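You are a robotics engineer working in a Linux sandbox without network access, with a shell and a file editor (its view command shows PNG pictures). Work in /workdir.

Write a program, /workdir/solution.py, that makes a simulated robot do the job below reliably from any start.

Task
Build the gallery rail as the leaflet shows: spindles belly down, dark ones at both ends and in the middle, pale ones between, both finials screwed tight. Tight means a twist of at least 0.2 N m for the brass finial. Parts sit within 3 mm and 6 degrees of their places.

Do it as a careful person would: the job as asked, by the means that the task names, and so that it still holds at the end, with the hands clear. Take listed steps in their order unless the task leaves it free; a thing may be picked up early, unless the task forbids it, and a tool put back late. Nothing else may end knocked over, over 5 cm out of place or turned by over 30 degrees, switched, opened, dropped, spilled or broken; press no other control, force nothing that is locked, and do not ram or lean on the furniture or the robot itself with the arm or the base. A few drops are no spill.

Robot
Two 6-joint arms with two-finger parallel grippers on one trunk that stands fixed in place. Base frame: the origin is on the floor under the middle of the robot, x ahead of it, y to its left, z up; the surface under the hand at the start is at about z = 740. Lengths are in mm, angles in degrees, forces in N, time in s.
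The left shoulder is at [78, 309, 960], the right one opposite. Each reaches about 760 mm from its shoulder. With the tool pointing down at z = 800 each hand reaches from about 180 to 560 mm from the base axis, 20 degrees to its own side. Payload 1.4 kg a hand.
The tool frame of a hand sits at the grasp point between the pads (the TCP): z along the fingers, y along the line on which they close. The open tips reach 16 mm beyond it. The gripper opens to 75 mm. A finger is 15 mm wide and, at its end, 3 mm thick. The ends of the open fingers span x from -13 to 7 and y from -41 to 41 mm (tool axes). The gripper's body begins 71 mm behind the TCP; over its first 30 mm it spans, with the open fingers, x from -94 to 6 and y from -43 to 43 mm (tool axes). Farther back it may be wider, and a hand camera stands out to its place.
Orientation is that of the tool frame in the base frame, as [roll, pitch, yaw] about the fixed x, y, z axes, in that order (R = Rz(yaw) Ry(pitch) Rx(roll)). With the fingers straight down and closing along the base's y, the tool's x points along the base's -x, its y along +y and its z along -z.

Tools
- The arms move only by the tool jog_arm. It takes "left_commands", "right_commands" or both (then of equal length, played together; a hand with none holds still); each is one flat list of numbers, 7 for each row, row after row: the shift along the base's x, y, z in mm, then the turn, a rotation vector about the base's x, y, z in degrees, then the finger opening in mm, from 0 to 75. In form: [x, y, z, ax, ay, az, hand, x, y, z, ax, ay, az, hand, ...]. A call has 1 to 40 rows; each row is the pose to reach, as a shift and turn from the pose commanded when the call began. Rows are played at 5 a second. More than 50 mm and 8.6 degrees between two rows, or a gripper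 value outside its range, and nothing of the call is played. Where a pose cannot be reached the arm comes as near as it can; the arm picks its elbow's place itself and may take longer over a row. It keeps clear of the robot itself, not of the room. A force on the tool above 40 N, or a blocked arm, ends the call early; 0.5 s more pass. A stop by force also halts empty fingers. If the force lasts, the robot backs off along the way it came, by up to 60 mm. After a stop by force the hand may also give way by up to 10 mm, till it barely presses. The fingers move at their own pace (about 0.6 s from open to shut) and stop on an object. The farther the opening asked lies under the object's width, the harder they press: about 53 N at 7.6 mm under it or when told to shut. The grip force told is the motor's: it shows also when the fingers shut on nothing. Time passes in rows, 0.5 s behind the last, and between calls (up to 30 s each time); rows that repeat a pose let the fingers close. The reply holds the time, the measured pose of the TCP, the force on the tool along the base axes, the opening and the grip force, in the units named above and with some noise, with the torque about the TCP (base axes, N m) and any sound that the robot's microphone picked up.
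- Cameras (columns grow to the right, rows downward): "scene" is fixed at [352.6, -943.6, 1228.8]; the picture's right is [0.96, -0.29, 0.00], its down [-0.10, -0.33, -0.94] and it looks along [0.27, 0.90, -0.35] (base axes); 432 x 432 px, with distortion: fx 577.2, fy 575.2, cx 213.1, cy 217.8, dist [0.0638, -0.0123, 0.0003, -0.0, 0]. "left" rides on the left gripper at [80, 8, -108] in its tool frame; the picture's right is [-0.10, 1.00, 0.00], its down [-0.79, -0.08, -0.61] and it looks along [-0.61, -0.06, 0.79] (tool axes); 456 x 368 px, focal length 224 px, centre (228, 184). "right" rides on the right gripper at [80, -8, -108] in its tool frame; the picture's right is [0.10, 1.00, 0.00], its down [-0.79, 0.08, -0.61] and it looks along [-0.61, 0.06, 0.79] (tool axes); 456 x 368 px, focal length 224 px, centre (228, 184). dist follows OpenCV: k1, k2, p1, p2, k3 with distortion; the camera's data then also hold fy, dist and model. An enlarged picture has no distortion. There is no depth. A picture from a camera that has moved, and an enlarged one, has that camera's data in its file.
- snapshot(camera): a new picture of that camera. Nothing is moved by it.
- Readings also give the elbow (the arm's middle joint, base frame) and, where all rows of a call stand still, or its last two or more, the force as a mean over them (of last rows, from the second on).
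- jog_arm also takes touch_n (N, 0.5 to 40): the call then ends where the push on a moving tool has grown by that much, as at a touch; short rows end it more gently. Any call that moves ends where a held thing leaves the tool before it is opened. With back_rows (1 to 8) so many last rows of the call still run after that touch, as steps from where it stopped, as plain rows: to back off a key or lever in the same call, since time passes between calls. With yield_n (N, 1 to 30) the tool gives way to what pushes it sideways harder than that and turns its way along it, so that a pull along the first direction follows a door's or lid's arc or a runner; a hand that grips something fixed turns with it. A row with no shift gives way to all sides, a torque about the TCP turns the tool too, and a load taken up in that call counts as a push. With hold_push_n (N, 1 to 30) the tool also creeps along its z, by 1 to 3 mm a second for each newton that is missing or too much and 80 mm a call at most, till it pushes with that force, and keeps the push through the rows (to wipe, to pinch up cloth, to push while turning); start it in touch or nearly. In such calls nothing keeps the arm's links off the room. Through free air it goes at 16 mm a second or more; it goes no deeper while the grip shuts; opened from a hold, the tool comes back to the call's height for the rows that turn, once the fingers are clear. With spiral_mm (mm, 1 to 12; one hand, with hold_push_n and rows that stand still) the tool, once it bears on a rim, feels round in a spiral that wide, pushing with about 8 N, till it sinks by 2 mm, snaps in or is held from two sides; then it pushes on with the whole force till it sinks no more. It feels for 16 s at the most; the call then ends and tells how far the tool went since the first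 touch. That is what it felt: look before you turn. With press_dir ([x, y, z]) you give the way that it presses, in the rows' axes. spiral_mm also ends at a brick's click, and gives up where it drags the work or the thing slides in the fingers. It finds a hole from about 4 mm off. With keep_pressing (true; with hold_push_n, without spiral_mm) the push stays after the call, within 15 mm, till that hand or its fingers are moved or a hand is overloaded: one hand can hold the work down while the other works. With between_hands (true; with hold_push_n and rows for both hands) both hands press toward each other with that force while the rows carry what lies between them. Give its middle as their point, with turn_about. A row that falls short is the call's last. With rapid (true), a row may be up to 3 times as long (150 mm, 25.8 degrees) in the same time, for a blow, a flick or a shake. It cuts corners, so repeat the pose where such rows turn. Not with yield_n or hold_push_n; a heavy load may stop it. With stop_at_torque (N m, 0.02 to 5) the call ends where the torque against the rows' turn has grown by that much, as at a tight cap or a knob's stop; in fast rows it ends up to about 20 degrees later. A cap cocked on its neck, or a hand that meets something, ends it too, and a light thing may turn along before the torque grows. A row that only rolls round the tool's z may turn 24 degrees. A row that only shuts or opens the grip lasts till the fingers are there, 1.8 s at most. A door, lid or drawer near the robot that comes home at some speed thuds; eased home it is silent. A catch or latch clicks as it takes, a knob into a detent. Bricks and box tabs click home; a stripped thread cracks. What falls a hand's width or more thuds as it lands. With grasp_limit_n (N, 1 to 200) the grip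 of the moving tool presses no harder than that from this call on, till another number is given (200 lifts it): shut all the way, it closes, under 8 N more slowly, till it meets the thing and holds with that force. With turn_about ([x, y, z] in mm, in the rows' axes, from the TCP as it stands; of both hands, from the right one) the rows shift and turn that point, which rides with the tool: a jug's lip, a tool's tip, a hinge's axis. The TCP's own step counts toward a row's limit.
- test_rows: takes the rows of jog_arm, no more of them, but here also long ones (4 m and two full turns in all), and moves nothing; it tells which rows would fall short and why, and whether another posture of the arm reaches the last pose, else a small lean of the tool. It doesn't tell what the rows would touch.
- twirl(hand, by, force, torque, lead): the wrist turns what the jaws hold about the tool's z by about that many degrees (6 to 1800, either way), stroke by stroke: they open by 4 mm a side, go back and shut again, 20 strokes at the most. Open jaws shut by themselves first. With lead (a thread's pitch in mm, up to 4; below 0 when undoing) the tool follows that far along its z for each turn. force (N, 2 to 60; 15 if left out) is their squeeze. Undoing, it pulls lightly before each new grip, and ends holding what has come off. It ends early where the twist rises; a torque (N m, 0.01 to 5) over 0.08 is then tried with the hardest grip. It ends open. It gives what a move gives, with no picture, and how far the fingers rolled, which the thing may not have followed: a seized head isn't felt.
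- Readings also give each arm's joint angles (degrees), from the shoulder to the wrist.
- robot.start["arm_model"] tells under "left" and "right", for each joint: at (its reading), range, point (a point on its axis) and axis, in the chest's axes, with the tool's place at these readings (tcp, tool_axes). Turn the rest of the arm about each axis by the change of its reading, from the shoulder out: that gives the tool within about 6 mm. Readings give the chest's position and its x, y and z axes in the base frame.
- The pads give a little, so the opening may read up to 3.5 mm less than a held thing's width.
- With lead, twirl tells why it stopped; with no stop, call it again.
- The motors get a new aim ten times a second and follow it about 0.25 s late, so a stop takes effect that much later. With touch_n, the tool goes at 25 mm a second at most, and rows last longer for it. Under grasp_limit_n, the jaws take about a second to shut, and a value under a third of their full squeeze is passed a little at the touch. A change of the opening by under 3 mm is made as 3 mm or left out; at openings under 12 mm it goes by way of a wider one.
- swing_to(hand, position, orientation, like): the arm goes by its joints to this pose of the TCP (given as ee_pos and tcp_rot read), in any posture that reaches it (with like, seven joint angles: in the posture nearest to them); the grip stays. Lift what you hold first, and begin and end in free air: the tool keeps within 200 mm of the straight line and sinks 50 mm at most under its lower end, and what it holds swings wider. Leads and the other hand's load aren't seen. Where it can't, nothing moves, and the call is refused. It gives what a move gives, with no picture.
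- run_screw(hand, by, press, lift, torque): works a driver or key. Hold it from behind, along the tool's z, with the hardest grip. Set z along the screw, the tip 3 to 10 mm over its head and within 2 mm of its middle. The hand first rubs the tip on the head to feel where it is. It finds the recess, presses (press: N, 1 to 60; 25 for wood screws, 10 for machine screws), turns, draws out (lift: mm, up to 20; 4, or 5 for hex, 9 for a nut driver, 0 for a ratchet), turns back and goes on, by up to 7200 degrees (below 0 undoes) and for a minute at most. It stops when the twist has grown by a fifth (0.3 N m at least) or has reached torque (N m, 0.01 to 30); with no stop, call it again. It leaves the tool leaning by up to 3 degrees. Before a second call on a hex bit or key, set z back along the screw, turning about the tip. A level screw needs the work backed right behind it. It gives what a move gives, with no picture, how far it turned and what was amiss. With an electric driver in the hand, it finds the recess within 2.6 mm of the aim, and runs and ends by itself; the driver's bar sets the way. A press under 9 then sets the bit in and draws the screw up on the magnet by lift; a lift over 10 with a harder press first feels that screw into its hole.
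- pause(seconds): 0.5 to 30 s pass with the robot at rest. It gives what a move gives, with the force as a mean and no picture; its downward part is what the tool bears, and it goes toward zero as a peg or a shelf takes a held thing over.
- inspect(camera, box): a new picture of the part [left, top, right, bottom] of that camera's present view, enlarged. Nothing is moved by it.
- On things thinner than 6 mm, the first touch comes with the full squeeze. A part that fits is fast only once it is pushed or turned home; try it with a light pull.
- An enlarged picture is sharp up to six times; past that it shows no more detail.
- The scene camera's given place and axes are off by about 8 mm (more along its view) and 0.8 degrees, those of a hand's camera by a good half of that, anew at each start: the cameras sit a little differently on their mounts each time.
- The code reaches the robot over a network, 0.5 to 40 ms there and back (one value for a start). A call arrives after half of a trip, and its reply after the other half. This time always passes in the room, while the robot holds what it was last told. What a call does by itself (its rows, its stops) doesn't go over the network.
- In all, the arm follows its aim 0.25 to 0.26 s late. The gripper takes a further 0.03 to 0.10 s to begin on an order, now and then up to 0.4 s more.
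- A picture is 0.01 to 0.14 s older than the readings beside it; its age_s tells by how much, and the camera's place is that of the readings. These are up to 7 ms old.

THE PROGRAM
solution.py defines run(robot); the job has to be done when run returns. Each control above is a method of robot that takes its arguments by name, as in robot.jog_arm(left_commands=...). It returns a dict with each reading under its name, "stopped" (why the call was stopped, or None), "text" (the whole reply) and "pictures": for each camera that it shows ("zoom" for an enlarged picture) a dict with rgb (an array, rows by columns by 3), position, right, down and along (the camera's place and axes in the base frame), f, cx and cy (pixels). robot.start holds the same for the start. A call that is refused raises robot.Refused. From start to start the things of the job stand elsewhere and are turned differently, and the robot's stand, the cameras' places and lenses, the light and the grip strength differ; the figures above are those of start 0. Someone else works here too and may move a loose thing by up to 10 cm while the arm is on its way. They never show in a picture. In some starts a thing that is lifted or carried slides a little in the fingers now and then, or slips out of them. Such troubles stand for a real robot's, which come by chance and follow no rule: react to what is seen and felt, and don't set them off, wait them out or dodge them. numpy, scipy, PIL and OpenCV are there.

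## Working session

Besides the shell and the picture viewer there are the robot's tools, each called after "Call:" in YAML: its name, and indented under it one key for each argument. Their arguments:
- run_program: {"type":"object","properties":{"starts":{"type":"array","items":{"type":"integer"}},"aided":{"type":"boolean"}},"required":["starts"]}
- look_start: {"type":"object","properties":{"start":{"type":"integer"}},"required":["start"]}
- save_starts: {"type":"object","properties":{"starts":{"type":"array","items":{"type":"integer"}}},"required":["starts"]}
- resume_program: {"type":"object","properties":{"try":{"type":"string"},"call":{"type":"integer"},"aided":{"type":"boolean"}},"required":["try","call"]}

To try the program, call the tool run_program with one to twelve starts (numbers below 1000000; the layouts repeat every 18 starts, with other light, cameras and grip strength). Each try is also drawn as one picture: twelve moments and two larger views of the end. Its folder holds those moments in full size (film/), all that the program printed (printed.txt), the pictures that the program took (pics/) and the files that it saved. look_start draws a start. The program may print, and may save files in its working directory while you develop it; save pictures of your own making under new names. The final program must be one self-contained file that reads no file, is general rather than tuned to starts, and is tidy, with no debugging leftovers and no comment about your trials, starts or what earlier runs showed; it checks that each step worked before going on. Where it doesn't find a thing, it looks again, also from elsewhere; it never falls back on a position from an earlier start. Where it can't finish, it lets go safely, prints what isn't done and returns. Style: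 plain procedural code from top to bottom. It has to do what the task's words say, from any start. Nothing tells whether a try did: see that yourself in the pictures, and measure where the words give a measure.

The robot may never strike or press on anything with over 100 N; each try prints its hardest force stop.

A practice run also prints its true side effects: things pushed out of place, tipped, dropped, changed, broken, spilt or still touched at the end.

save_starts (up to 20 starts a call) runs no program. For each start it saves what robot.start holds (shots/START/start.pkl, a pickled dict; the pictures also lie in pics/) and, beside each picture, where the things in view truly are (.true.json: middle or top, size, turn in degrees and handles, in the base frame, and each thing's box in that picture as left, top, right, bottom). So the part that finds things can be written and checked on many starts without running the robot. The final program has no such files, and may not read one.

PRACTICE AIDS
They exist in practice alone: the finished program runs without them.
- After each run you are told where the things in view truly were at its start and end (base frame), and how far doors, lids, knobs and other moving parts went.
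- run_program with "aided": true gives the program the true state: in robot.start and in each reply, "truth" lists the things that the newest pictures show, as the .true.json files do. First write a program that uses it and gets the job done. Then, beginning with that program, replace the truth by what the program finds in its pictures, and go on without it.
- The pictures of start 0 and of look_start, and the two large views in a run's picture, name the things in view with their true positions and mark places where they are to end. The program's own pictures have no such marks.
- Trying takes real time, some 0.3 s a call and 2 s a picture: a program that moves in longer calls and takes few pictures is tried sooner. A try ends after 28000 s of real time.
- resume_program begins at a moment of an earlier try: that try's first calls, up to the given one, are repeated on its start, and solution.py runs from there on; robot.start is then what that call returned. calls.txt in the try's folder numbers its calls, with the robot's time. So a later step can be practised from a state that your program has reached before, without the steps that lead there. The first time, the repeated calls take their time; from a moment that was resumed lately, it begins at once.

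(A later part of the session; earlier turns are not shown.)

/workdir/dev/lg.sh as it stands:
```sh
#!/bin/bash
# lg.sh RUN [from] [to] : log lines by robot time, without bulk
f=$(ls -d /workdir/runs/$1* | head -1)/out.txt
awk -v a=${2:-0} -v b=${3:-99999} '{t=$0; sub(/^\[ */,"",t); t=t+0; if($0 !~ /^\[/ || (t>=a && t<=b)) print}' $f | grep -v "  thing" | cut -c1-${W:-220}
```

```bash
cd /workdir && W=260 dev/lg.sh 050_start96 780 1000 | grep -v "  fit " | head -80; ls runs/050_start96 runs/050_start96/film; cat runs/050_start96/printed.txt | head -30
```

```text
[  801 c794 v154] TROUBLE a finial isn't where it was @ look_again < take < set_aside < bring < fit_part
[  803 c796 v154]     fingers {'left': 54.2, 'right': 60.2} [(array([472.7, 399. , 772.7]), array([ 0.1,  0. , -0.1]), 54.2, 0.1), (array([ 429.8, -170.1,  913.4]), array([-0.4, -0.2, -0.3]), 60.2, 0.0)]
[  866 c842 v182]     resting find_in_seats finial brass fit 0.00
[  866 c842 v182]     resting find_in_seats finial brass fit 0.00
[  866 c842 v182] CHECKPOINT round 842
[  866 c842 v182] > take ('left', 'finial', 'brass', '[421.8 358.4 759.3] yaw 100 pitch 10', '->', '[333.5 120.8 759.3] yaw 25 pitch 10', np.float64(4.8))
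[  887 c851 v184]     creep 2 True 5 0.6,1.0,12.5 -0.8,0.7,7.7 -0.9,0.7,5.2 -0.9,0.4,3.7 -1.0,0.2,1.9 lag 1.5
[  889 c852 v184]     fingers {'left': 0} [(array([420.6, 359.3, 761.2]), array([ 0.9, -0. , -0.8]), 34.3, 54.7)]
[  891 c855 v184]     ease_up -0.9,-0.1,0.6 -3.1,-0.5,1.1 -0.1,-0.3,6.0
[  908 c864 v184]     creep 1.5 True 7 2.3,1.5,19.1 3.2,0.7,18.1 W1.5 2.9,0.3,17.3 6.1,0.1,15.4 5.6,-0.5,14.7 4.7,-1.3,13.9 lag 14.2
[  910 c867 v184]     fingers {'left': 50.3} [(array([339.1, 120.8, 775.2]), array([-0.3,  0.5,  0.5]), 50.4, 0.0)]
[  915 c869 v184] > take ('left', 'finial', 'brass', '[339.5 117.6 759. ] yaw -66 pitch -15', '->', '[469.2 182.  873. ] yaw -15 pitch 75', np.float64(10.6))
[  930 c876 v185]    < jog_arm stopped in row 6 (left hand): the arm was blocked (hand on something outside); the commanded pose is now the measured one stops so far: 1|stopped in row 6 (left hand): the arm was blocked (hand on something outside); the commande
[  931 c877 v186] TROUBLE a hand didn't get where it was sent @ creep < creep < take < bring < fit_part
[  931 c878 v186]    < jog_arm None stops so far: 1
[  932 c879 v186]    < jog_arm None stops so far: 1
[  933 c879 v186]     fingers {'left': 54.6, 'right': 14.0} [(array([412. ,  99.4, 792.4]), array([-0.7, -0.2, -1.6]), 54.6, 0.6), (array([ 270.3, -444.1,  995.1]), array([-0.3,  0.1, -0.4]), 14.0, 0.1)]
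[  933 c880 v186]    < jog_arm None stops so far: 1
[  936 c881 v186]    < jog_arm None stops so far: 1
[  938 c882 v186]    < jog_arm None stops so far: 1
[  939 c883 v186]    < jog_arm None stops so far: 1
[  943 c886 v188]    < jog_arm None stops so far: 1
[  946 c889 v190]    < jog_arm None stops so far: 1
[  949 c892 v192]    < jog_arm None stops so far: 1
[  952 c895 v194]    < jog_arm None stops so far: 1
[  955 c898 v196]    < jog_arm None stops so far: 1
[  958 c901 v198]    < jog_arm None stops so far: 1
[  964 c904 v200]    < jog_arm None stops so far: 1
[  968 c905 v200]    < jog_arm None stops so far: 1
[  972 c908 v202]    < jog_arm None stops so far: 1
[  975 c911 v204]    < jog_arm None stops so far: 1
[  978 c914 v206]    < jog_arm None stops so far: 1
[  981 c917 v208]    < jog_arm None stops so far: 1
[  984 c920 v210]    < jog_arm None stops so far: 1
[  988 c923 v212]    < jog_arm None stops so far: 1
[  993 c925 v214] CHECKPOINT round 925
[  993 c925 v214] TROUBLE the bottom rail is missing @ build < run < run < <module> < _run_code < _run_module_as_main
[  993 c926 v214]    < jog_arm None stops so far: 1
[  999 c927 v214]    < jog_arm None stops so far: 1
[ 1000 c927 v214]     fingers {'left': 14.0, 'right': 14.0} [(array([ 271.7,  438.8, 1006.5]), array([ 0.2, -0.8,  0.3]), 14.0, 0.0), (array([ 480. , -174.4,  948.2]), array([-0.1, -0.2, -0.6]), 14.0, 0.1)]
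[ 1000 c928 v214]    < jog_arm None stops so far: 1
runs/050_start96:
calls.txt
ck_1042.pkl
ck_1094.pkl
ck_114.pkl
ck_1141.pkl
ck_1193.pkl
ck_1245.pkl
ck_1292.pkl
ck_1344.pkl
ck_1396.pkl
ck_215.pkl
ck_281.pkl
ck_332.pkl
ck_394.pkl
ck_448.pkl
ck_508.pkl
ck_571.pkl
ck_624.pkl
ck_683.pkl
ck_738.pkl
ck_789.pkl
ck_842.pkl
ck_91.pkl
ck_925.pkl
ck_972.pkl
film
film.png
out.txt
pics
printed.txt
solution.py
views.pkl

runs/050_start96/film:
00_0s.png
01_54s.png
02_93s.png
03_181s.png
04_282s.png
05_386s.png
06_591s.png
07_771s.png
08_951s.png
09_1186s.png
10_1390s.png
11_1685s.png
Looking again: a finial isn't where it was.
Looking again: a hand didn't get where it was sent.
Looking again: the bottom rail is missing.
Looking again: the place for a finial can't be made out.
Looking again: the place for a finial can't be made out.
Looking again: the bottom rail is missing.
Looking again: the place for a finial can't be made out.
Looking again: the place for a finial can't be made out.
Looking again: the bottom rail is missing.
Looking again: the place for a finial can't be made out.
Looking again: the place for a finial can't be made out.
Looking again: the bottom rail is missing.
Not done: 2 finial(s) not set.
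```

```bash
cd /workdir && W=240 dev/lg.sh 050_start104 0 1000 | grep -v "  fit " | grep -E "take|CHECK|TROUBLE|resting|<" | head -90; ls runs/050_start104 runs/050_start104/film
```

```text
[   97 c91 v60]     resting find_in_seats post red fit 0.02
[   97 c91 v60]     resting find_in_seats post red fit 0.11
[   97 c91 v60]     resting find_in_seats finial brass fit 0.00
[   97 c91 v60]     resting find_in_seats finial brass fit 0.00
[   97 c91 v60] CHECKPOINT stock 91
[   97 c91 v60] > take ('left', 'post', 'red', '[499.2 101.2 796. ] yaw -30 pitch 15', '->', '[250.  -0. 796.] yaw -75 pitch 15', np.float64(1.5))
[  180 c138 v66] CHECKPOINT drawn 138
[  180 c138 v66] > take ('left', 'post', 'red', '[249.6   0.9 796. ] yaw -75 pitch 15', '->', '[431.2 102.7 816. ] yaw -30 pitch 15', np.float64(1.2))
[  276 c240 v76]     resting <genexpr> post red fit 0.89
[  276 c240 v76]     resting <genexpr> post red fit 0.80
[  276 c240 v76] CHECKPOINT post 240
[  276 c240 v76] > take ('right', 'post', 'red', '[ 266.8 -397.6  796. ] yaw -60 pitch 15', '->', '[ 430.5 -327.3  816. ] yaw -0 pitch 15', np.float64(1.8))
[  446 c415 v90]     resting <genexpr> post red fit 0.85
[  446 c415 v90]     resting <genexpr> post red fit 0.85
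[  446 c415 v90] CHECKPOINT post 415
[  446 c415 v90] > take ('left', 'spindle', 'red', '[439.2 204.2 827. ] yaw -15 pitch 15', '->', '[431.1  54.9 825. ] yaw -30 pitch 15', np.float64(0.7))
[  506 c481 v98]     resting <genexpr> spindle red fit 0.88
[  506 c481 v98]     resting <genexpr> spindle red fit 0.89
[  506 c481 v98] CHECKPOINT spindle 481
[  506 c481 v98] > take ('left', 'spindle', 'tan', '[484.8 202.9 827. ] yaw -15 pitch 15', '->', '[431.    7.2 825. ] yaw -45 pitch 15', np.float64(0.9))
[  562 c542 v106]     resting <genexpr> spindle tan fit 0.79
[  562 c542 v106]     resting <genexpr> spindle tan fit 0.76
[  562 c542 v106] CHECKPOINT spindle 542
[  562 c542 v106] > take ('left', 'spindle', 'red', '[528.2 201.4 827. ] yaw -15 pitch 25', '->', '[430.9 -88.4 825. ] yaw -45 pitch 25', np.float64(3.6))
[  626 c612 v114]     resting <genexpr> spindle red fit 0.85
[  626 c612 v114]     resting <genexpr> spindle red fit 0.85
[  626 c612 v114] CHECKPOINT spindle 612
[  626 c612 v114] > take ('left', 'spindle', 'tan', '[572.  200.3 827. ] yaw -15 pitch 25', '->', '[430.9 -40.6 825. ] yaw -45 pitch 25', np.float64(3.0))
[  678 c666 v122]     resting <genexpr> spindle tan fit 0.79
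[  678 c666 v122]     resting <genexpr> spindle tan fit 0.78
[  678 c666 v122] CHECKPOINT spindle 666
[  678 c666 v122] > take ('right', 'spindle', 'tan', '[ 501.1 -392.9  827. ] yaw -15 pitch 15', '->', '[ 430.6 -231.7  825. ] yaw 15 pitch 15', np.float64(0.9))
[  726 c717 v130]     resting <genexpr> spindle tan fit 0.67
[  726 c717 v130]     resting <genexpr> spindle tan fit 0.79
[  726 c717 v130] CHECKPOINT spindle 717
[  726 c717 v130] > take ('right', 'spindle', 'red', '[ 545.1 -392.4  827. ] yaw -15 pitch 25', '->', '[ 430.6 -279.5  825. ] yaw -0 pitch 25', np.float64(2.7))
[  772 c767 v138]     resting <genexpr> spindle red fit 0.90
[  772 c767 v138]     resting <genexpr> spindle red fit 0.86
[  772 c767 v138] CHECKPOINT spindle 767
[  772 c767 v138] > take ('right', 'spindle', 'tan', '[ 589.4 -390.5  827. ] yaw -15 pitch 35', '->', '[ 430.7 -184.   825. ] yaw 15 pitch 35', np.float64(5.1))
[  820 c819 v146]     resting <genexpr> spindle tan fit 0.73
[  820 c819 v146]     resting <genexpr> spindle tan fit 0.81
[  820 c819 v146] CHECKPOINT spindle 819
[  820 c819 v146] > take ('right', 'spindle', 'red', '[ 632.5 -387.9  827. ] yaw -15 pitch 43', '->', '[ 430.8 -136.2  825. ] yaw 15 pitch 43', np.float64(7.2))
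[  877 c881 v154]     resting <genexpr> spindle red fit 0.88
[  877 c881 v154]     resting <genexpr> spindle red fit 0.87
[  877 c881 v154] CHECKPOINT spindle 881
[  932 c943 v160] CHECKPOINT top 943
[  932 c943 v160] > take ('left', 'finial', 'brass', '[400. 316. 759.] yaw 96 pitch -15', '->', '[425.5 106.  873. ] yaw -30 pitch 75', np.float64(12.0))
[  993 c1001 v170]     resting <genexpr> finial brass fit 0.52
[  993 c1001 v170]     resting <genexpr> finial brass fit 0.86
[  993 c1001 v170] CHECKPOINT finial 1001
runs/050_start104:
calls.txt
ck_1001.pkl
ck_1148.pkl
ck_1203.pkl
ck_1372.pkl
ck_138.pkl
ck_240.pkl
ck_415.pkl
ck_481.pkl
ck_542.pkl
ck_612.pkl
ck_666.pkl
ck_717.pkl
ck_767.pkl
ck_819.pkl
ck_881.pkl
ck_91.pkl
ck_943.pkl
film
film.png
out.txt
pics
printed.txt
solution.py
views.pkl

runs/050_start104/film:
00_0s.png
01_54s.png
02_93s.png
03_185s.png
04_286s.png
05_393s.png
06_599s.png
07_778s.png
08_958s.png
09_1193s.png
10_1395s.png
11_1649s.png
```

View /workdir/runs/050_start104/film.png

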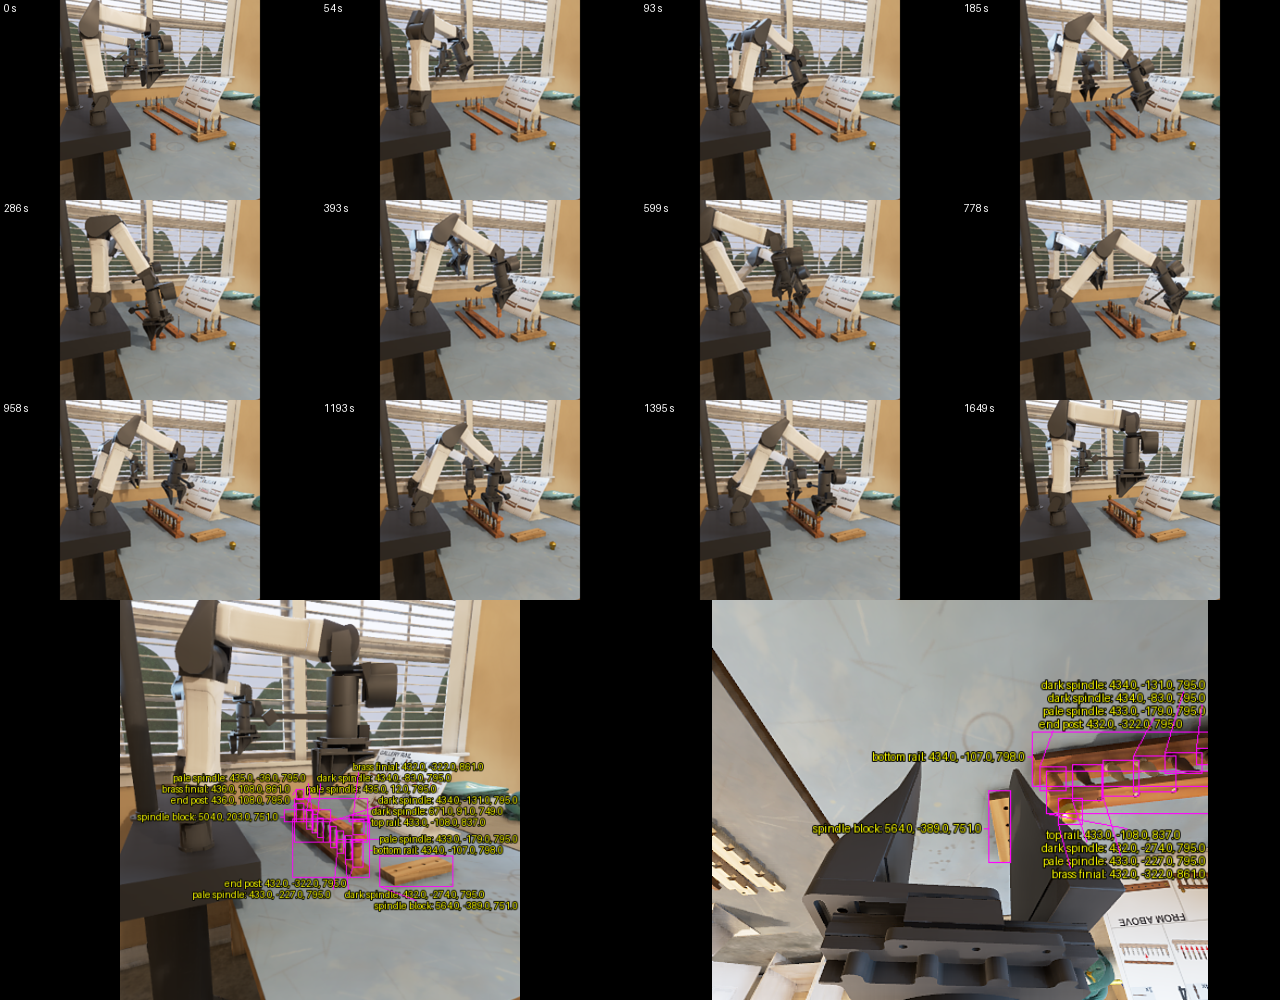

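View /workdir/runs/050_start96/film.png

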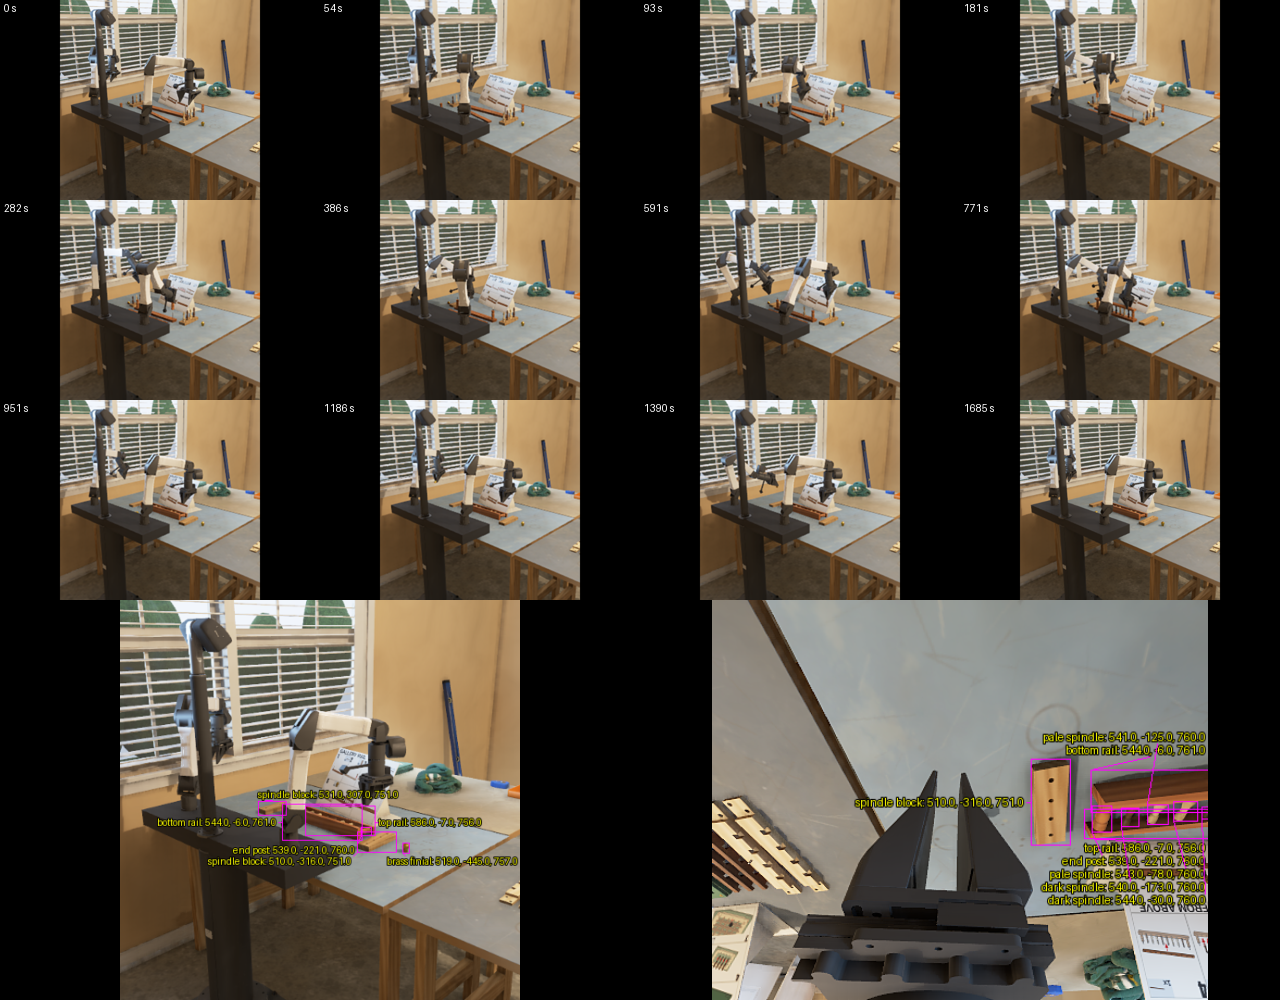

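```bash
cd /workdir && cat dev/lib.py dev/fits.py; ls runs/050_start104/pics | head -8; W=330 dev/lg.sh 050_start104 276 446 | grep -v "  fit " | head -70
```

```text
import glob,pickle,sys,time
for _f in sorted(glob.glob('/workdir/src/*.py')): exec(compile(open(_f).read(),_f,'exec'))
from PIL import Image
np.set_printoptions(precision=2,suppress=True,linewidth=170)
def draw(view,items,scale=2,others=()):
    im=cv2.resize(np.ascontiguousarray(view['rgb']),None,fx=scale,fy=scale,interpolation=cv2.INTER_CUBIC)
    for k,(kind,pose) in enumerate(items):
        pts,_=visible_outline(view,kind,pose,others)
        for u in project(view,pts)[0]: cv2.circle(im,tuple(int(x) for x in np.round(((u+.5)*scale-.5)*16)),12,[(0,255,0),(255,0,255),(0,255,255),(255,255,0)][k%4],-1,cv2.LINE_AA,4)
    return im
def sheet(ims,out,cols=3):
    h=max(i.shape[0] for i in ims);w=max(i.shape[1] for i in ims);M=np.zeros((h*((len(ims)+cols-1)//cols),w*cols,3),np.uint8)
    for k,i in enumerate(ims): M[k//cols*h:k//cols*h+i.shape[0],k%cols*w:k%cols*w+i.shape[1]]=i
    Image.fromarray(M).save(out)
import json,os
def load(run):
    """views (with images), data"""
    d=pickle.load(open(run+'/views.pkl','rb'))
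    files=[f for f in sorted(glob.glob(run+'/pics/*.png'),key=lambda f:int(os.path.basename(f).split('_')[0])) if not os.path.basename(f).startswith('000_')]
    assert len(files)>=len(d['views']),(len(files),len(d['views']))
    for v,f in zip(d['views'],files[len(files)-len(d['views']):]): v['file']=f
    d['job']={'arm':d['arm']}
    return d
def get(d,n,place=True):
    v=d['views'][n]
    if v.get('rgb') is None: v['rgb']=np.array(Image.open(v['file']).convert('RGB'))
    return place_view(d['job'],v) if place else v
def label(im,t):
    im=np.ascontiguousarray(im); cv2.putText(im,str(t),(3,14),0,.5,(255,255,0),1,cv2.LINE_AA); return im
def truth(start):
    things={}
    for f in glob.glob('/workdir/shots/%d/pics/*.true.json'%(start%18)):
        for t in json.load(open(f))['things']: things[t['name'],tuple(t['centre'])]=t
    return list(things.values())
def true_pose(t):
    c=np.array(t['centre'],float); n=t['name']
    if 'rail' in n: return n.split()[0],board_pose([c[0],c[1],t['yaw']%180])
    if 'block' in n: return 'block',board_pose([c[0],c[1],wrap(t['yaw']+90,180)])
    kind=n.split()[-1]
    if kind not in PROFILE: return None,None
    h=PROFILE[kind][-1][0]
    R=np.eye(3) if t['tilt']<45 else yawed(t['yaw'])@turn([0,90,0])
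    return kind,(c-R[:,2]*h/2,R)
def start_of(run): return int(run.rstrip('/').split('start')[-1])
def load_cal(run):
    d=load(run); c=pickle.load(open(run+'/cal.pkl','rb')); d['arm']=d['job']['arm']=c['arm']; d['places']=c['places']
    a=np.mean([c['places'][k][2]-c['P'][k][2] for k in c['P']]); R=yawed(a)
    sh=np.mean([np.r_[c['places'][k][:2],0]-R@np.r_[c['P'][k][:2],0] for k in c['P']],0)
    d['things']=[(t['name'],k,compose((sh,R),p)) for t in truth(start_of(run)) for k,p in [true_pose(t)] if k]
    return d
def set_grey(d):
    for hand in HANDS:
        d['arm'][hand].setdefault('grey',np.zeros(2))
        d['arm'][hand]['grey']=np.median([table_grey(get(d,n)) for n,v in enumerate(d['views'][:60]) if v['hand']==hand and 440<v['f']<460],0)
def things_text(job):
    return '\n'.join('  %s %s %s %s%s'%(t['kind'],t['colour'],None if t['pose'] is None else (t['pose'][0].round(1),'up' if upright(t['pose']) else 'LYING %.0f'%heading(t['pose'][1][:,2]),round(heading(t['pose'][1][:,0]))),'' if t['seen'] else 'UNSEEN',' done' if t['seat'] else '') for t in job['things'])
exec(open('dev/lib.py').read())
run=glob.glob('runs/%s*'%sys.argv[1])[0]; d=load(run); ims=[]
scale=float(os.environ.get('S',1.3))
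for n in map(int,sys.argv[2:]):
    v=get(d,n,False); im=cv2.resize(np.ascontiguousarray(v['rgb']),None,fx=scale,fy=scale,interpolation=cv2.INTER_CUBIC)
    if not os.environ.get('RAW'):
      for k,f in enumerate(x for x in d['fits'] if x['n']==n):
        v=dict(v,camera=f['camera'],tool=f['tool'],beside=f['beside']); v.pop('free',0)
        pts,_=visible_outline(v,f['kind'],f['pose'],f['others'])
        for u in project(v,pts)[0]: cv2.circle(im,tuple(int(x) for x in np.round(((u+.5)*scale-.5)*16)),12,[(0,255,0),(255,0,255),(0,255,255),(255,255,0)][k%4],-1,cv2.LINE_AA,4)
    ims.append(label(im,n))
sheet(ims,'out/fits.png',int(os.environ.get('C',3)))
000_left.json
000_left.png
000_right.json
000_right.png
000_scene.json
000_scene.png
002_zoom.json
002_zoom.png
[  276 c240 v76]     resting <genexpr> post red fit 0.89
[  276 c240 v76]     resting <genexpr> post red fit 0.80
[  276 c240 v76] CHECKPOINT post 240
[  276 c240 v76] > take ('right', 'post', 'red', '[ 266.8 -397.6  796. ] yaw -60 pitch 15', '->', '[ 430.5 -327.3  816. ] yaw -0 pitch 15', np.float64(1.8))
[  289 c250 v78]     creep 2 True 6 -0.1,1.2,11.0 -0.0,1.1,6.5 -0.3,0.1,4.9 -0.0,-0.0,3.4 0.9,-0.4,2.3 0.7,-0.3,1.9 lag 1.1
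[  290 c251 v78]     fingers {'right': 0} [(array([ 268. , -398.2,  797.9]), array([-1.1,  0.5, -1.4]), 21.1, 50.0)]
[  291 c253 v78]     ease_up -2.2,0.9,1.8 1.6,-0.9,6.8
[  298 c258 v80]     sight foot [-0.5 -3.5 20.3] tilt [0.3 0.1] mouth [ 430.4 -326.6  855. ]
[  304 c266 v80]     creep 5 True 9 -0.5,-3.5,20.3 0.3,-0.4,15.8 -1.3,0.0,9.8 -0.7,0.0,8.5 0.5,0.1,7.2 1.0,0.3,6.9 -0.2,0.3,5.4 -0.1,0.3,5.0 -0.2,0.3,4.2 lag 2.3
[  304 c268 v82]     sight foot [-0.3  0.1  4.6] tilt [0.7 0. ] mouth [ 430.4 -326.3  855. ]
[  310 c276 v82]     creep -5 True 9 -0.3,0.1,4.6 -0.4,0.1,2.9 -0.0,0.3,2.0 -0.2,0.7,0.3 -0.3,0.3,0.2 -0.0,0.3,-0.9 0.4,-0.0,-2.4 -0.1,-0.2,-3.7 -0.5,0.0,-5.3 lag 1.2
[  331 c288 v82]     creep 1.5 False 18 -0.5,0.0,89.7 0.5,-0.3,84.8 0.6,-0.3,84.6 W1.5 0.5,-0.2,84.9 0.7,-0.1,84.5 W2.0 0.9,-0.3,84.8 0.7,-0.3,84.7 W2.5 0.8,-0.3,84.8 0.8,-0.3,84.8 W3.0 1.0,0.0,84.7 1.0,0.0,84.9 W4.0 1.0,0.0,84.9 1.0,0.1,84.9 lag 17.1
[  337 c297 v82]     ease_up -0.1,-0.0,0.1 0.1,-0.1,0.1 0.3,-0.1,0.2 -1.0,-0.1,0.3 -0.6,-0.5,1.9 -0.5,-0.2,5.1 0.0,-0.1,8.9 -0.8,-0.1,11.4 0.3,0.3,16.0
[  337 c299 v84]     sight foot [-0.6  0.6  6.3] tilt [0.9 0.2] mouth [ 430.4 -326.5  855. ]
[  346 c310 v84]     creep -5 True 12 -0.6,0.6,6.3 -0.5,0.6,6.0 -0.3,0.6,4.9 -0.1,0.1,3.9 -0.3,0.1,3.1 0.5,-0.3,2.2 0.1,-0.3,0.7 -0.5,-0.2,-0.1 -0.2,-0.2,-1.7 0.2,-0.3,-3.6 -0.0,-0.2,-4.7 -0.2,-0.2,-5.5 lag 1.9
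[  366 c322 v84]     creep 1.5 False 18 -0.2,-0.2,89.5 0.5,0.2,85.3 0.7,0.3,85.1 W1.5 0.5,0.1,85.2 0.5,0.1,85.2 W2.0 0.5,0.1,85.3 0.5,0.1,85.2 W2.5 0.5,-0.2,85.3 0.5,-0.2,85.3 W3.0 0.6,-0.2,85.2 0.6,-0.2,85.3 W4.0 0.6,0.2,85.3 0.6,0.2,85.3 lag 11.5
[  371 c329 v84]     ease_up 0.1,-0.0,0.1 -0.4,0.0,0.2 -1.0,-0.0,1.7 -0.7,-0.1,5.2 -0.4,-0.2,8.3 -0.2,0.3,11.6 0.1,-0.2,14.4
[  371 c331 v86]     sight foot [-0.3 -0.2  4.8] tilt [0.4 0.1] mouth [ 430.3 -326.2  855. ]
[  384 c348 v86]     creep -5 True 18 -0.3,-0.2,4.8 -0.3,-0.5,4.8 -0.3,-0.3,4.5 0.5,0.4,3.7 -0.6,0.8,3.2 -0.5,0.8,2.9 -0.3,0.8,2.6 -0.2,0.2,2.4 0.1,-0.2,1.6 0.2,-0.3,1.3 0.7,-0.7,0.7 -0.4,-0.5,-1.3 -0.5,-0.5,-1.5 -0.4,-0.2,-1.5 0.5,-0.2,-1.6 0.5,-0.1,-2.4 0.6,-0.1,-3.2 -0.2,-0.0,-5.0 lag 1.5
[  404 c360 v86]     creep 1.5 False 18 -0.2,-0.0,90.0 0.8,0.2,85.1 0.9,0.3,85.0 W1.5 0.8,0.0,85.3 1.0,0.1,85.2 W2.0 1.0,0.1,85.1 1.0,0.1,85.1 W2.5 1.0,-0.5,85.2 1.0,-0.5,85.4 W3.0 1.1,-0.5,85.2 1.3,-0.4,84.9 W4.0 1.4,-0.3,84.9 1.3,-0.3,85.0 lag 17.2
[  412 c370 v86]     ease_up 0.0,-0.0,0.1 -0.1,0.0,0.2 -1.4,0.5,0.5 -0.8,0.6,-1.8 -0.7,0.5,1.5 -0.3,-0.0,5.1 -0.4,-0.1,7.4 -0.4,-0.6,11.2 -1.5,-0.3,13.4 0.5,0.5,19.1
[  412 c372 v88]     sight foot [-0.3  0.5  9.5] tilt [1.2 0.4] mouth [ 430.4 -326.4  855. ]
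[  425 c390 v88]     creep -5 True 19 -0.4,1.2,9.5 0.5,1.0,8.4 -0.6,0.5,5.4 0.5,0.4,4.6 0.2,0.7,3.2 -0.0,0.2,2.7 -0.6,-0.0,1.5 -0.9,-0.1,0.8 -0.9,-0.1,0.8 -0.6,-0.1,0.3 -0.1,-0.1,0.7 0.6,-0.1,0.5 0.6,-0.1,0.5 0.5,-0.1,0.4 0.1,-0.1,-0.2 0.3,-0.2,-1.6 0.4,-0.2,-2.1 0.3,-0.2,-3.3 -1.0,-0.1,-5.2 lag 2.2
[  438 c408 v88]     creep 1.5 True 19 -0.9,-0.9,89.8 0.4,-0.1,83.3 0.8,-0.1,76.5 0.1,0.4,68.6 -0.3,0.0,62.2 -0.1,-0.0,55.8 0.8,-0.1,48.6 -0.4,-0.0,40.6 0.5,-0.0,34.4 -0.6,0.1,26.5 -0.4,0.1,19.6 0.6,0.1,12.0 0.7,0.1,7.2 0.4,0.1,5.1 0.5,0.2,4.8 -0.5,0.2,2.8 -0.4,0.2,1.6 -0.4,0.2,1.5 -0.4,0.2,1.4 lag 4.3
[  444 c412 v88]     fingers {'right': 38.0} [(array([ 432.2, -325.9,  816.5]), array([-0.1,  0.3, -0.1]), 38.1, 0.0)]
[  446 c415 v90]     resting <genexpr> post red fit 0.85
[  446 c415 v90]     resting <genexpr> post red fit 0.85
[  446 c415 v90] CHECKPOINT post 415
[  446 c415 v90] > take ('left', 'spindle', 'red', '[439.2 204.2 827. ] yaw -15 pitch 15', '->', '[431.1  54.9 825. ] yaw -30 pitch 15', np.float64(0.7))
```

```bash
cd /workdir && W=330 dev/lg.sh 050_start104 446 630 | head -120
```

```text
[  446 c415 v90]     fit fit_resting post v88 share 0.89 n 213 moved [-0.4  -0.34  0.  ] turn [0. 0. 0.]
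[  446 c415 v90]     resting <genexpr> post red fit 0.85
[  446 c415 v90]     fit fit_resting post v89 share 0.79 n 209 moved [0.36 0.97 0.  ] turn [0. 0. 0.]
[  446 c415 v90]     resting <genexpr> post red fit 0.85
[  446 c415 v90] CHECKPOINT post 415
[  446 c415 v90] > take ('left', 'spindle', 'red', '[439.2 204.2 827. ] yaw -15 pitch 15', '->', '[431.1  54.9 825. ] yaw -30 pitch 15', np.float64(0.7))
[  454 c418 v91]     fit fit_resting spindle v90 share 0.89 n 227 moved [ 1.17 -0.44  0.  ] turn [0. 0. 0.]
[  456 c420 v92]     fit fit_resting spindle v91 share 0.83 n 211 moved [0.51 0.37 0.  ] turn [0. 0. 0.]
[  458 c424 v92]     creep 2 True 5 0.3,-1.2,13.8 -0.5,-0.7,7.5 0.8,-0.0,5.0 0.7,-0.0,4.1 -0.3,0.3,1.6 lag 2.0
[  460 c425 v92]     fingers {'left': 0} [(array([440.6, 204.4, 828.6]), array([-0.6,  0.1, -1. ]), 12.6, 49.7)]
[  463 c430 v92]     ease_up -0.4,0.1,0.4 -0.1,0.2,2.8 -0.2,0.3,5.3 -0.4,0.3,10.4 0.1,0.1,14.1
[  471 c435 v94]     fit sight bottom v92 share 1.00 n 206 moved [-1.1  -0.45 -0.35] turn [0.   0.   0.22]
[  471 c435 v94]     fit sight bottom v92 share 1.00 n 206 moved [-1.1  -0.44 -0.35] turn [0.   0.   0.22]
[  471 c435 v94]     fit sight bottom v93 share 0.91 n 109 moved [-1.38  1.05  0.13] turn [0.   0.   0.01]
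[  471 c435 v94]     fit sight bottom v93 share 0.91 n 109 moved [-1.38  1.05  0.13] turn [0.   0.   0.01]
[  471 c435 v94]     fit fit_load spindle v92 share 0.75 n 257 moved [0.07 0.28 0.33] turn [-0.37 -1.05  0.01]
[  471 c435 v94]     sight foot [ 1.9  0.1 23.1] tilt [-1.   0.5] mouth [430.   54.5 759.6]
[  478 c445 v94]     creep 5 True 11 1.9,0.1,23.1 0.9,0.8,15.3 1.3,0.2,11.3 -0.5,1.0,8.0 -0.7,0.7,8.0 -1.2,0.8,6.5 -0.7,0.9,5.5 0.7,-0.4,5.6 0.8,-0.5,5.5 1.4,-0.5,5.5 0.3,0.1,3.4 lag 0.8
[  478 c447 v96]     fit sight bottom v94 share 1.00 n 173 moved [-0.75 -0.75 -0.1 ] turn [0.   0.   0.23]
[  478 c447 v96]     fit sight bottom v94 share 1.00 n 173 moved [-0.75 -0.75 -0.1 ] turn [0.   0.   0.23]
[  478 c447 v96]     fit sight bottom v95 share 0.88 n 99 moved [-1.82  1.14 -0.05] turn [ 0.    0.   -0.03]
[  478 c447 v96]     fit sight bottom v95 share 0.87 n 98 moved [-1.78  1.14 -0.05] turn [ 0.    0.   -0.02]
[  478 c447 v96]     fit fit_load spindle v94 share 0.84 n 287 moved [-0.24  0.23 -0.3 ] turn [ 0.45  0.55 -0.  ]
[  478 c447 v96]     sight foot [-0.3  0.7  2.9] tilt [-0.2 -0.1] mouth [430.3  54.2 759.9]
[  496 c471 v96]     creep -5 True 25 -0.3,0.7,2.9 -0.6,0.4,2.9 -0.9,0.1,2.7 0.6,-0.9,3.0 0.6,-0.9,3.1 0.7,-0.9,3.3 -1.8,1.1,0.8 -1.3,0.8,1.0 -0.3,-0.4,2.1 -0.2,-0.4,2.1 -0.2,-0.4,1.8 1.6,-0.4,1.1 1.5,-0.6,0.7 -0.6,0.6,-0.3 -0.6,0.6,-0.4 -0.6,0.6,-0.7 -0.6,0.6,-0.7 -0.0,-0.1,-1.5 -0.0,-0.1,-1.5 0.0,-0.0,-1.7 0.3,0.3,-1.8 0.5,0.6
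[  498 c474 v96]     creep 1.5 True 4 0.2,0.6,5.9 -0.1,0.5,3.8 -0.1,0.2,1.8 -0.7,0.5,0.4 lag 2.2
[  504 c478 v96]     fingers {'left': 28.0} [(array([430. ,  54.3, 825.5]), array([ 0.1, -0. , -0. ]), 27.5, 0.1)]
[  506 c481 v98]     fit fit_resting spindle v96 share 0.88 n 224 moved [-0.58 -0.48  0.  ] turn [0. 0. 0.]
[  506 c481 v98]     resting <genexpr> spindle red fit 0.88
[  506 c481 v98]     fit fit_resting spindle v97 share 0.85 n 194 moved [-2.35  1.91  0.  ] turn [0. 0. 0.]
[  506 c481 v98]     resting <genexpr> spindle red fit 0.89
[  506 c481 v98] CHECKPOINT spindle 481
[  506 c481 v98] > take ('left', 'spindle', 'tan', '[484.8 202.9 827. ] yaw -15 pitch 15', '->', '[431.    7.2 825. ] yaw -45 pitch 15', np.float64(0.9))
[  513 c484 v99]     fit fit_resting spindle v98 share 0.83 n 212 moved [-0.63 -0.57  0.  ] turn [0. 0. 0.]
[  515 c486 v100]     fit fit_resting spindle v99 share 0.78 n 199 moved [-0.03  0.29  0.  ] turn [0. 0. 0.]
[  519 c491 v100]     creep 2 True 6 1.2,-0.5,13.5 0.8,-0.4,7.3 0.7,-0.3,6.2 -0.5,0.1,4.0 -0.3,0.1,2.1 0.3,-0.0,1.4 lag 2.9
[  520 c492 v100]     fingers {'left': 0} [(array([484.4, 202.6, 828.4]), array([-0.8, -0.1, -0.8]), 12.6, 50.1)]
[  524 c498 v100]     ease_up 0.1,-0.2,2.4 -0.1,0.3,2.8 -0.4,0.3,5.3 -0.2,0.1,9.2 -0.4,0.1,11.2 -0.1,-0.6,17.1
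[  532 c503 v102]     fit sight bottom v100 share 0.93 n 299 moved [-0.62  0.08 -0.26] turn [0.   0.   0.38]
[  532 c503 v102]     fit sight bottom v100 share 0.93 n 299 moved [-0.62  0.08 -0.26] turn [0.   0.   0.38]
[  532 c503 v102]     fit sight bottom v101 share 0.94 n 131 moved [-1.18  0.39 -0.19] turn [ 0.    0.   -0.11]
[  532 c503 v102]     fit sight bottom v101 share 0.94 n 131 moved [-1.18  0.39 -0.19] turn [ 0.    0.   -0.11]
[  532 c503 v102]     fit fit_load spindle v100 share 0.83 n 272 moved [0.22 0.29 0.39] turn [-0.14 -0.56  0.  ]
[  532 c503 v102]     sight foot [ 2.8 -0.2 24.2] tilt [-1.1  0.1] mouth [430.4   7.2 759.7]
[  538 c511 v102]     creep 5 True 9 2.8,-0.2,24.2 1.2,0.8,16.3 -0.1,0.4,10.7 0.7,0.1,8.7 0.8,-0.1,8.2 0.9,-0.2,7.5 -0.7,0.6,5.2 -1.2,0.7,2.8 -0.6,0.1,2.0 lag 0.9
[  538 c513 v104]     fit sight bottom v102 share 0.97 n 281 moved [-1.6  -0.61 -0.35] turn [0.   0.   0.19]
[  538 c513 v104]     fit sight bottom v102 share 0.97 n 281 moved [-1.6  -0.62 -0.35] turn [0.   0.   0.19]
[  538 c513 v104]     fit sight bottom v103 share 0.83 n 105 moved [0.02 0.24 0.26] turn [0.   0.   0.03]
[  538 c513 v104]     fit sight bottom v103 share 0.85 n 108 moved [-0.01  0.27  0.28] turn [0.   0.   0.03]
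[  538 c513 v104]     fit fit_load spindle v102 share 0.86 n 280 moved [-0.61  0.65  0.54] turn [0.3  0.32 0.  ]
[  538 c513 v104]     sight foot [-0.3  1.5  2.6] tilt [-0.4 -0.4] mouth [429.4   6.5 759.6]
[  551 c531 v104]     creep -5 True 19 -0.3,1.5,2.6 1.2,0.2,2.4 1.2,0.2,2.5 -0.3,1.0,0.9 -0.3,1.1,0.8 -0.4,-0.3,1.1 -0.3,-0.3,1.3 -0.0,-0.6,0.4 0.5,-1.1,0.2 0.5,-1.1,0.3 -0.2,0.1,-0.7 -0.2,0.1,-0.9 -0.2,0.1,-1.0 -0.2,0.1,-1.1 -0.4,0.2,-1.3 -0.4,0.7,-1.9 -0.4,0.7,-1.9 -0.3,0.7,-3.1 -0.4,1.0,-8.2 lag 0.8
[  553 c534 v104]     creep 1.5 True 4 -0.4,1.0,3.8 -0.1,0.9,2.5 0.0,0.8,1.5 0.1,0.8,0.7 lag 1.3
[  559 c538 v104]     fingers {'left': 28.0} [(array([429.8,   6.2, 825.7]), array([ 0.4, -0.4, -0. ]), 27.5, 0.1)]
[  562 c542 v106]     fit fit_resting spindle v104 share 0.83 n 209 moved [-1.52 -1.35  0.  ] turn [0. 0. 0.]
[  562 c542 v106]     resting <genexpr> spindle tan fit 0.79
[  562 c542 v106]     fit fit_resting spindle v105 share 0.88 n 198 moved [-1.6   0.74  0.  ] turn [0. 0. 0.]
[  562 c542 v106]     resting <genexpr> spindle tan fit 0.76
[  562 c542 v106] CHECKPOINT spindle 542
[  562 c542 v106] > take ('left', 'spindle', 'red', '[528.2 201.4 827. ] yaw -15 pitch 25', '->', '[430.9 -88.4 825. ] yaw -45 pitch 25', np.float64(3.6))
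[  570 c545 v107]     fit fit_resting spindle v106 share 0.87 n 227 moved [-0.27 -0.82  0.  ] turn [0. 0. 0.]
[  572 c547 v108]     fit fit_resting spindle v107 share 0.88 n 215 moved [0.1  0.89 0.  ] turn [0. 0. 0.]
[  575 c552 v108]     creep 2 True 6 1.3,-2.3,12.7 0.2,-1.0,7.2 0.6,-0.4,5.9 0.5,-0.3,5.1 -0.7,0.3,3.1 -0.5,0.3,1.8 lag 2.5
[  576 c553 v108]     fingers {'left': 0} [(array([527.5, 201.8, 828.8]), array([ 1.1, -0.2, -0.1]), 12.6, 49.4)]
[  581 c559 v108]     ease_up -0.2,0.1,0.4 -1.2,0.2,1.2 -0.9,0.8,4.5 -0.5,0.7,8.3 -0.8,0.4,11.4 -0.9,0.1,14.8
[  590 c565 v110]     fit sight bottom v108 share 0.94 n 265 moved [-0.54  0.22 -0.38] turn [0.  0.  0.4]
[  590 c565 v110]     fit sight bottom v108 share 0.94 n 265 moved [-0.54  0.22 -0.38] turn [0.  0.  0.4]
[  590 c565 v110]     fit sight bottom v109 share 0.80 n 160 moved [0.03 0.15 0.43] turn [ 0.    0.   -0.04]
[  590 c565 v110]     fit sight bottom v109 share 0.80 n 160 moved [0.03 0.15 0.43] turn [ 0.    0.   -0.04]
[  590 c565 v110]     fit fit_load spindle v108 share 0.85 n 288 moved [ 0.31  0.25 -0.01] turn [ 0.35 -0.28  0.  ]
[  590 c565 v110]     sight foot [ 1.1  0.1 21.5] tilt [-0.2 -0.3] mouth [430.3 -88.2 759.6]
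[  599 c577 v110]     creep 5 True 13 1.1,0.1,21.5 0.6,0.8,14.7 0.9,-0.3,11.4 -0.1,-0.2,7.6 0.0,-0.3,6.3 -1.2,0.9,3.8 -0.9,0.6,3.8 0.9,-1.2,5.6 0.9,-1.2,5.7 0.8,-1.1,5.6 -1.0,0.8,2.8 -0.9,1.2,2.4 0.4,-0.6,4.0 lag 0.4
[  599 c579 v112]     fit sight bottom v110 share 0.94 n 263 moved [-1.03 -0.39 -0.29] turn [0.   0.   0.27]
[  599 c579 v112]     fit sight bottom v110 share 0.94 n 263 moved [-1.02 -0.38 -0.29] turn [0.   0.   0.27]
[  599 c579 v112]     fit sight bottom v111 share 0.78 n 147 moved [0.57 0.25 0.69] turn [0.   0.   0.06]
[  599 c579 v112]     fit sight bottom v111 share 0.78 n 147 moved [0.57 0.25 0.69] turn [0.   0.   0.06]
[  599 c579 v112]     fit fit_load spindle v110 share 0.87 n 295 moved [ 0.27 -0.38 -0.32] turn [-0.3 -0.2  0. ]
[  599 c579 v112]     sight foot [ 1.1 -0.4  3.6] tilt [-0.5  0.1] mouth [429.8 -88.8 759.7]
[  615 c601 v112]     creep -5 True 23 1.1,-0.4,3.6 0.8,-0.6,3.7 0.1,-0.5,2.7 -0.9,1.5,-0.3 -0.9,1.5,-0.5 0.9,-1.0,3.2 2.2,-0.8,4.3 -0.2,1.5,-1.0 -0.5,1.3,-1.4 0.1,0.5,0.3 1.0,-0.7,0.8 0.9,-0.8,0.8 0.9,-0.7,0.6 -0.3,0.5,-1.9 -0.3,0.5,-2.0 -0.3,0.5,-2.8 -0.2,0.5,-3.0 -0.5,0.3,-3.1 -0.4,-0.4,-3.3 -0.4,-0.5,-3.5 -0.4,-0.5,-3.6 -0.3
[  618 c605 v112]     creep 1.5 True 5 -0.2,0.0,5.3 -0.2,-0.0,3.4 0.1,-0.2,3.4 0.0,-0.1,1.9 0.1,0.3,-0.3 lag 2.5
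[  624 c609 v112]     fingers {'left': 28.0} [(array([430.1, -89.1, 828. ]), array([ 0.4, -0.9,  0.7]), 27.5, 0.1)]
[  626 c612 v114]     fit fit_resting spindle v112 share 0.84 n 219 moved [-1.61 -1.42  0.  ] turn [0. 0. 0.]
[  626 c612 v114]     resting <genexpr> spindle red fit 0.85
[  626 c612 v114]     fit fit_resting spindle v113 share 0.84 n 189 moved [0.37 1.02 0.  ] turn [0. 0. 0.]
[  626 c612 v114]     resting <genexpr> spindle red fit 0.85
[  626 c612 v114] CHECKPOINT spindle 612
[  626 c612 v114] > take ('left', 'spindle', 'tan', '[572.  200.3 827. ] yaw -15 pitch 25', '->', '[430.9 -40.6 825. ] yaw -45 pitch 25', np.float64(3.0))
```

```bash
cd /workdir && RAW=1 S=0.8 C=4 python3 dev/fits.py 050_start104 100 101 104 105 108 109 116 117 120 121 125 133 141 149 154 155 156 157 158 159
```

```text
(no output)
```

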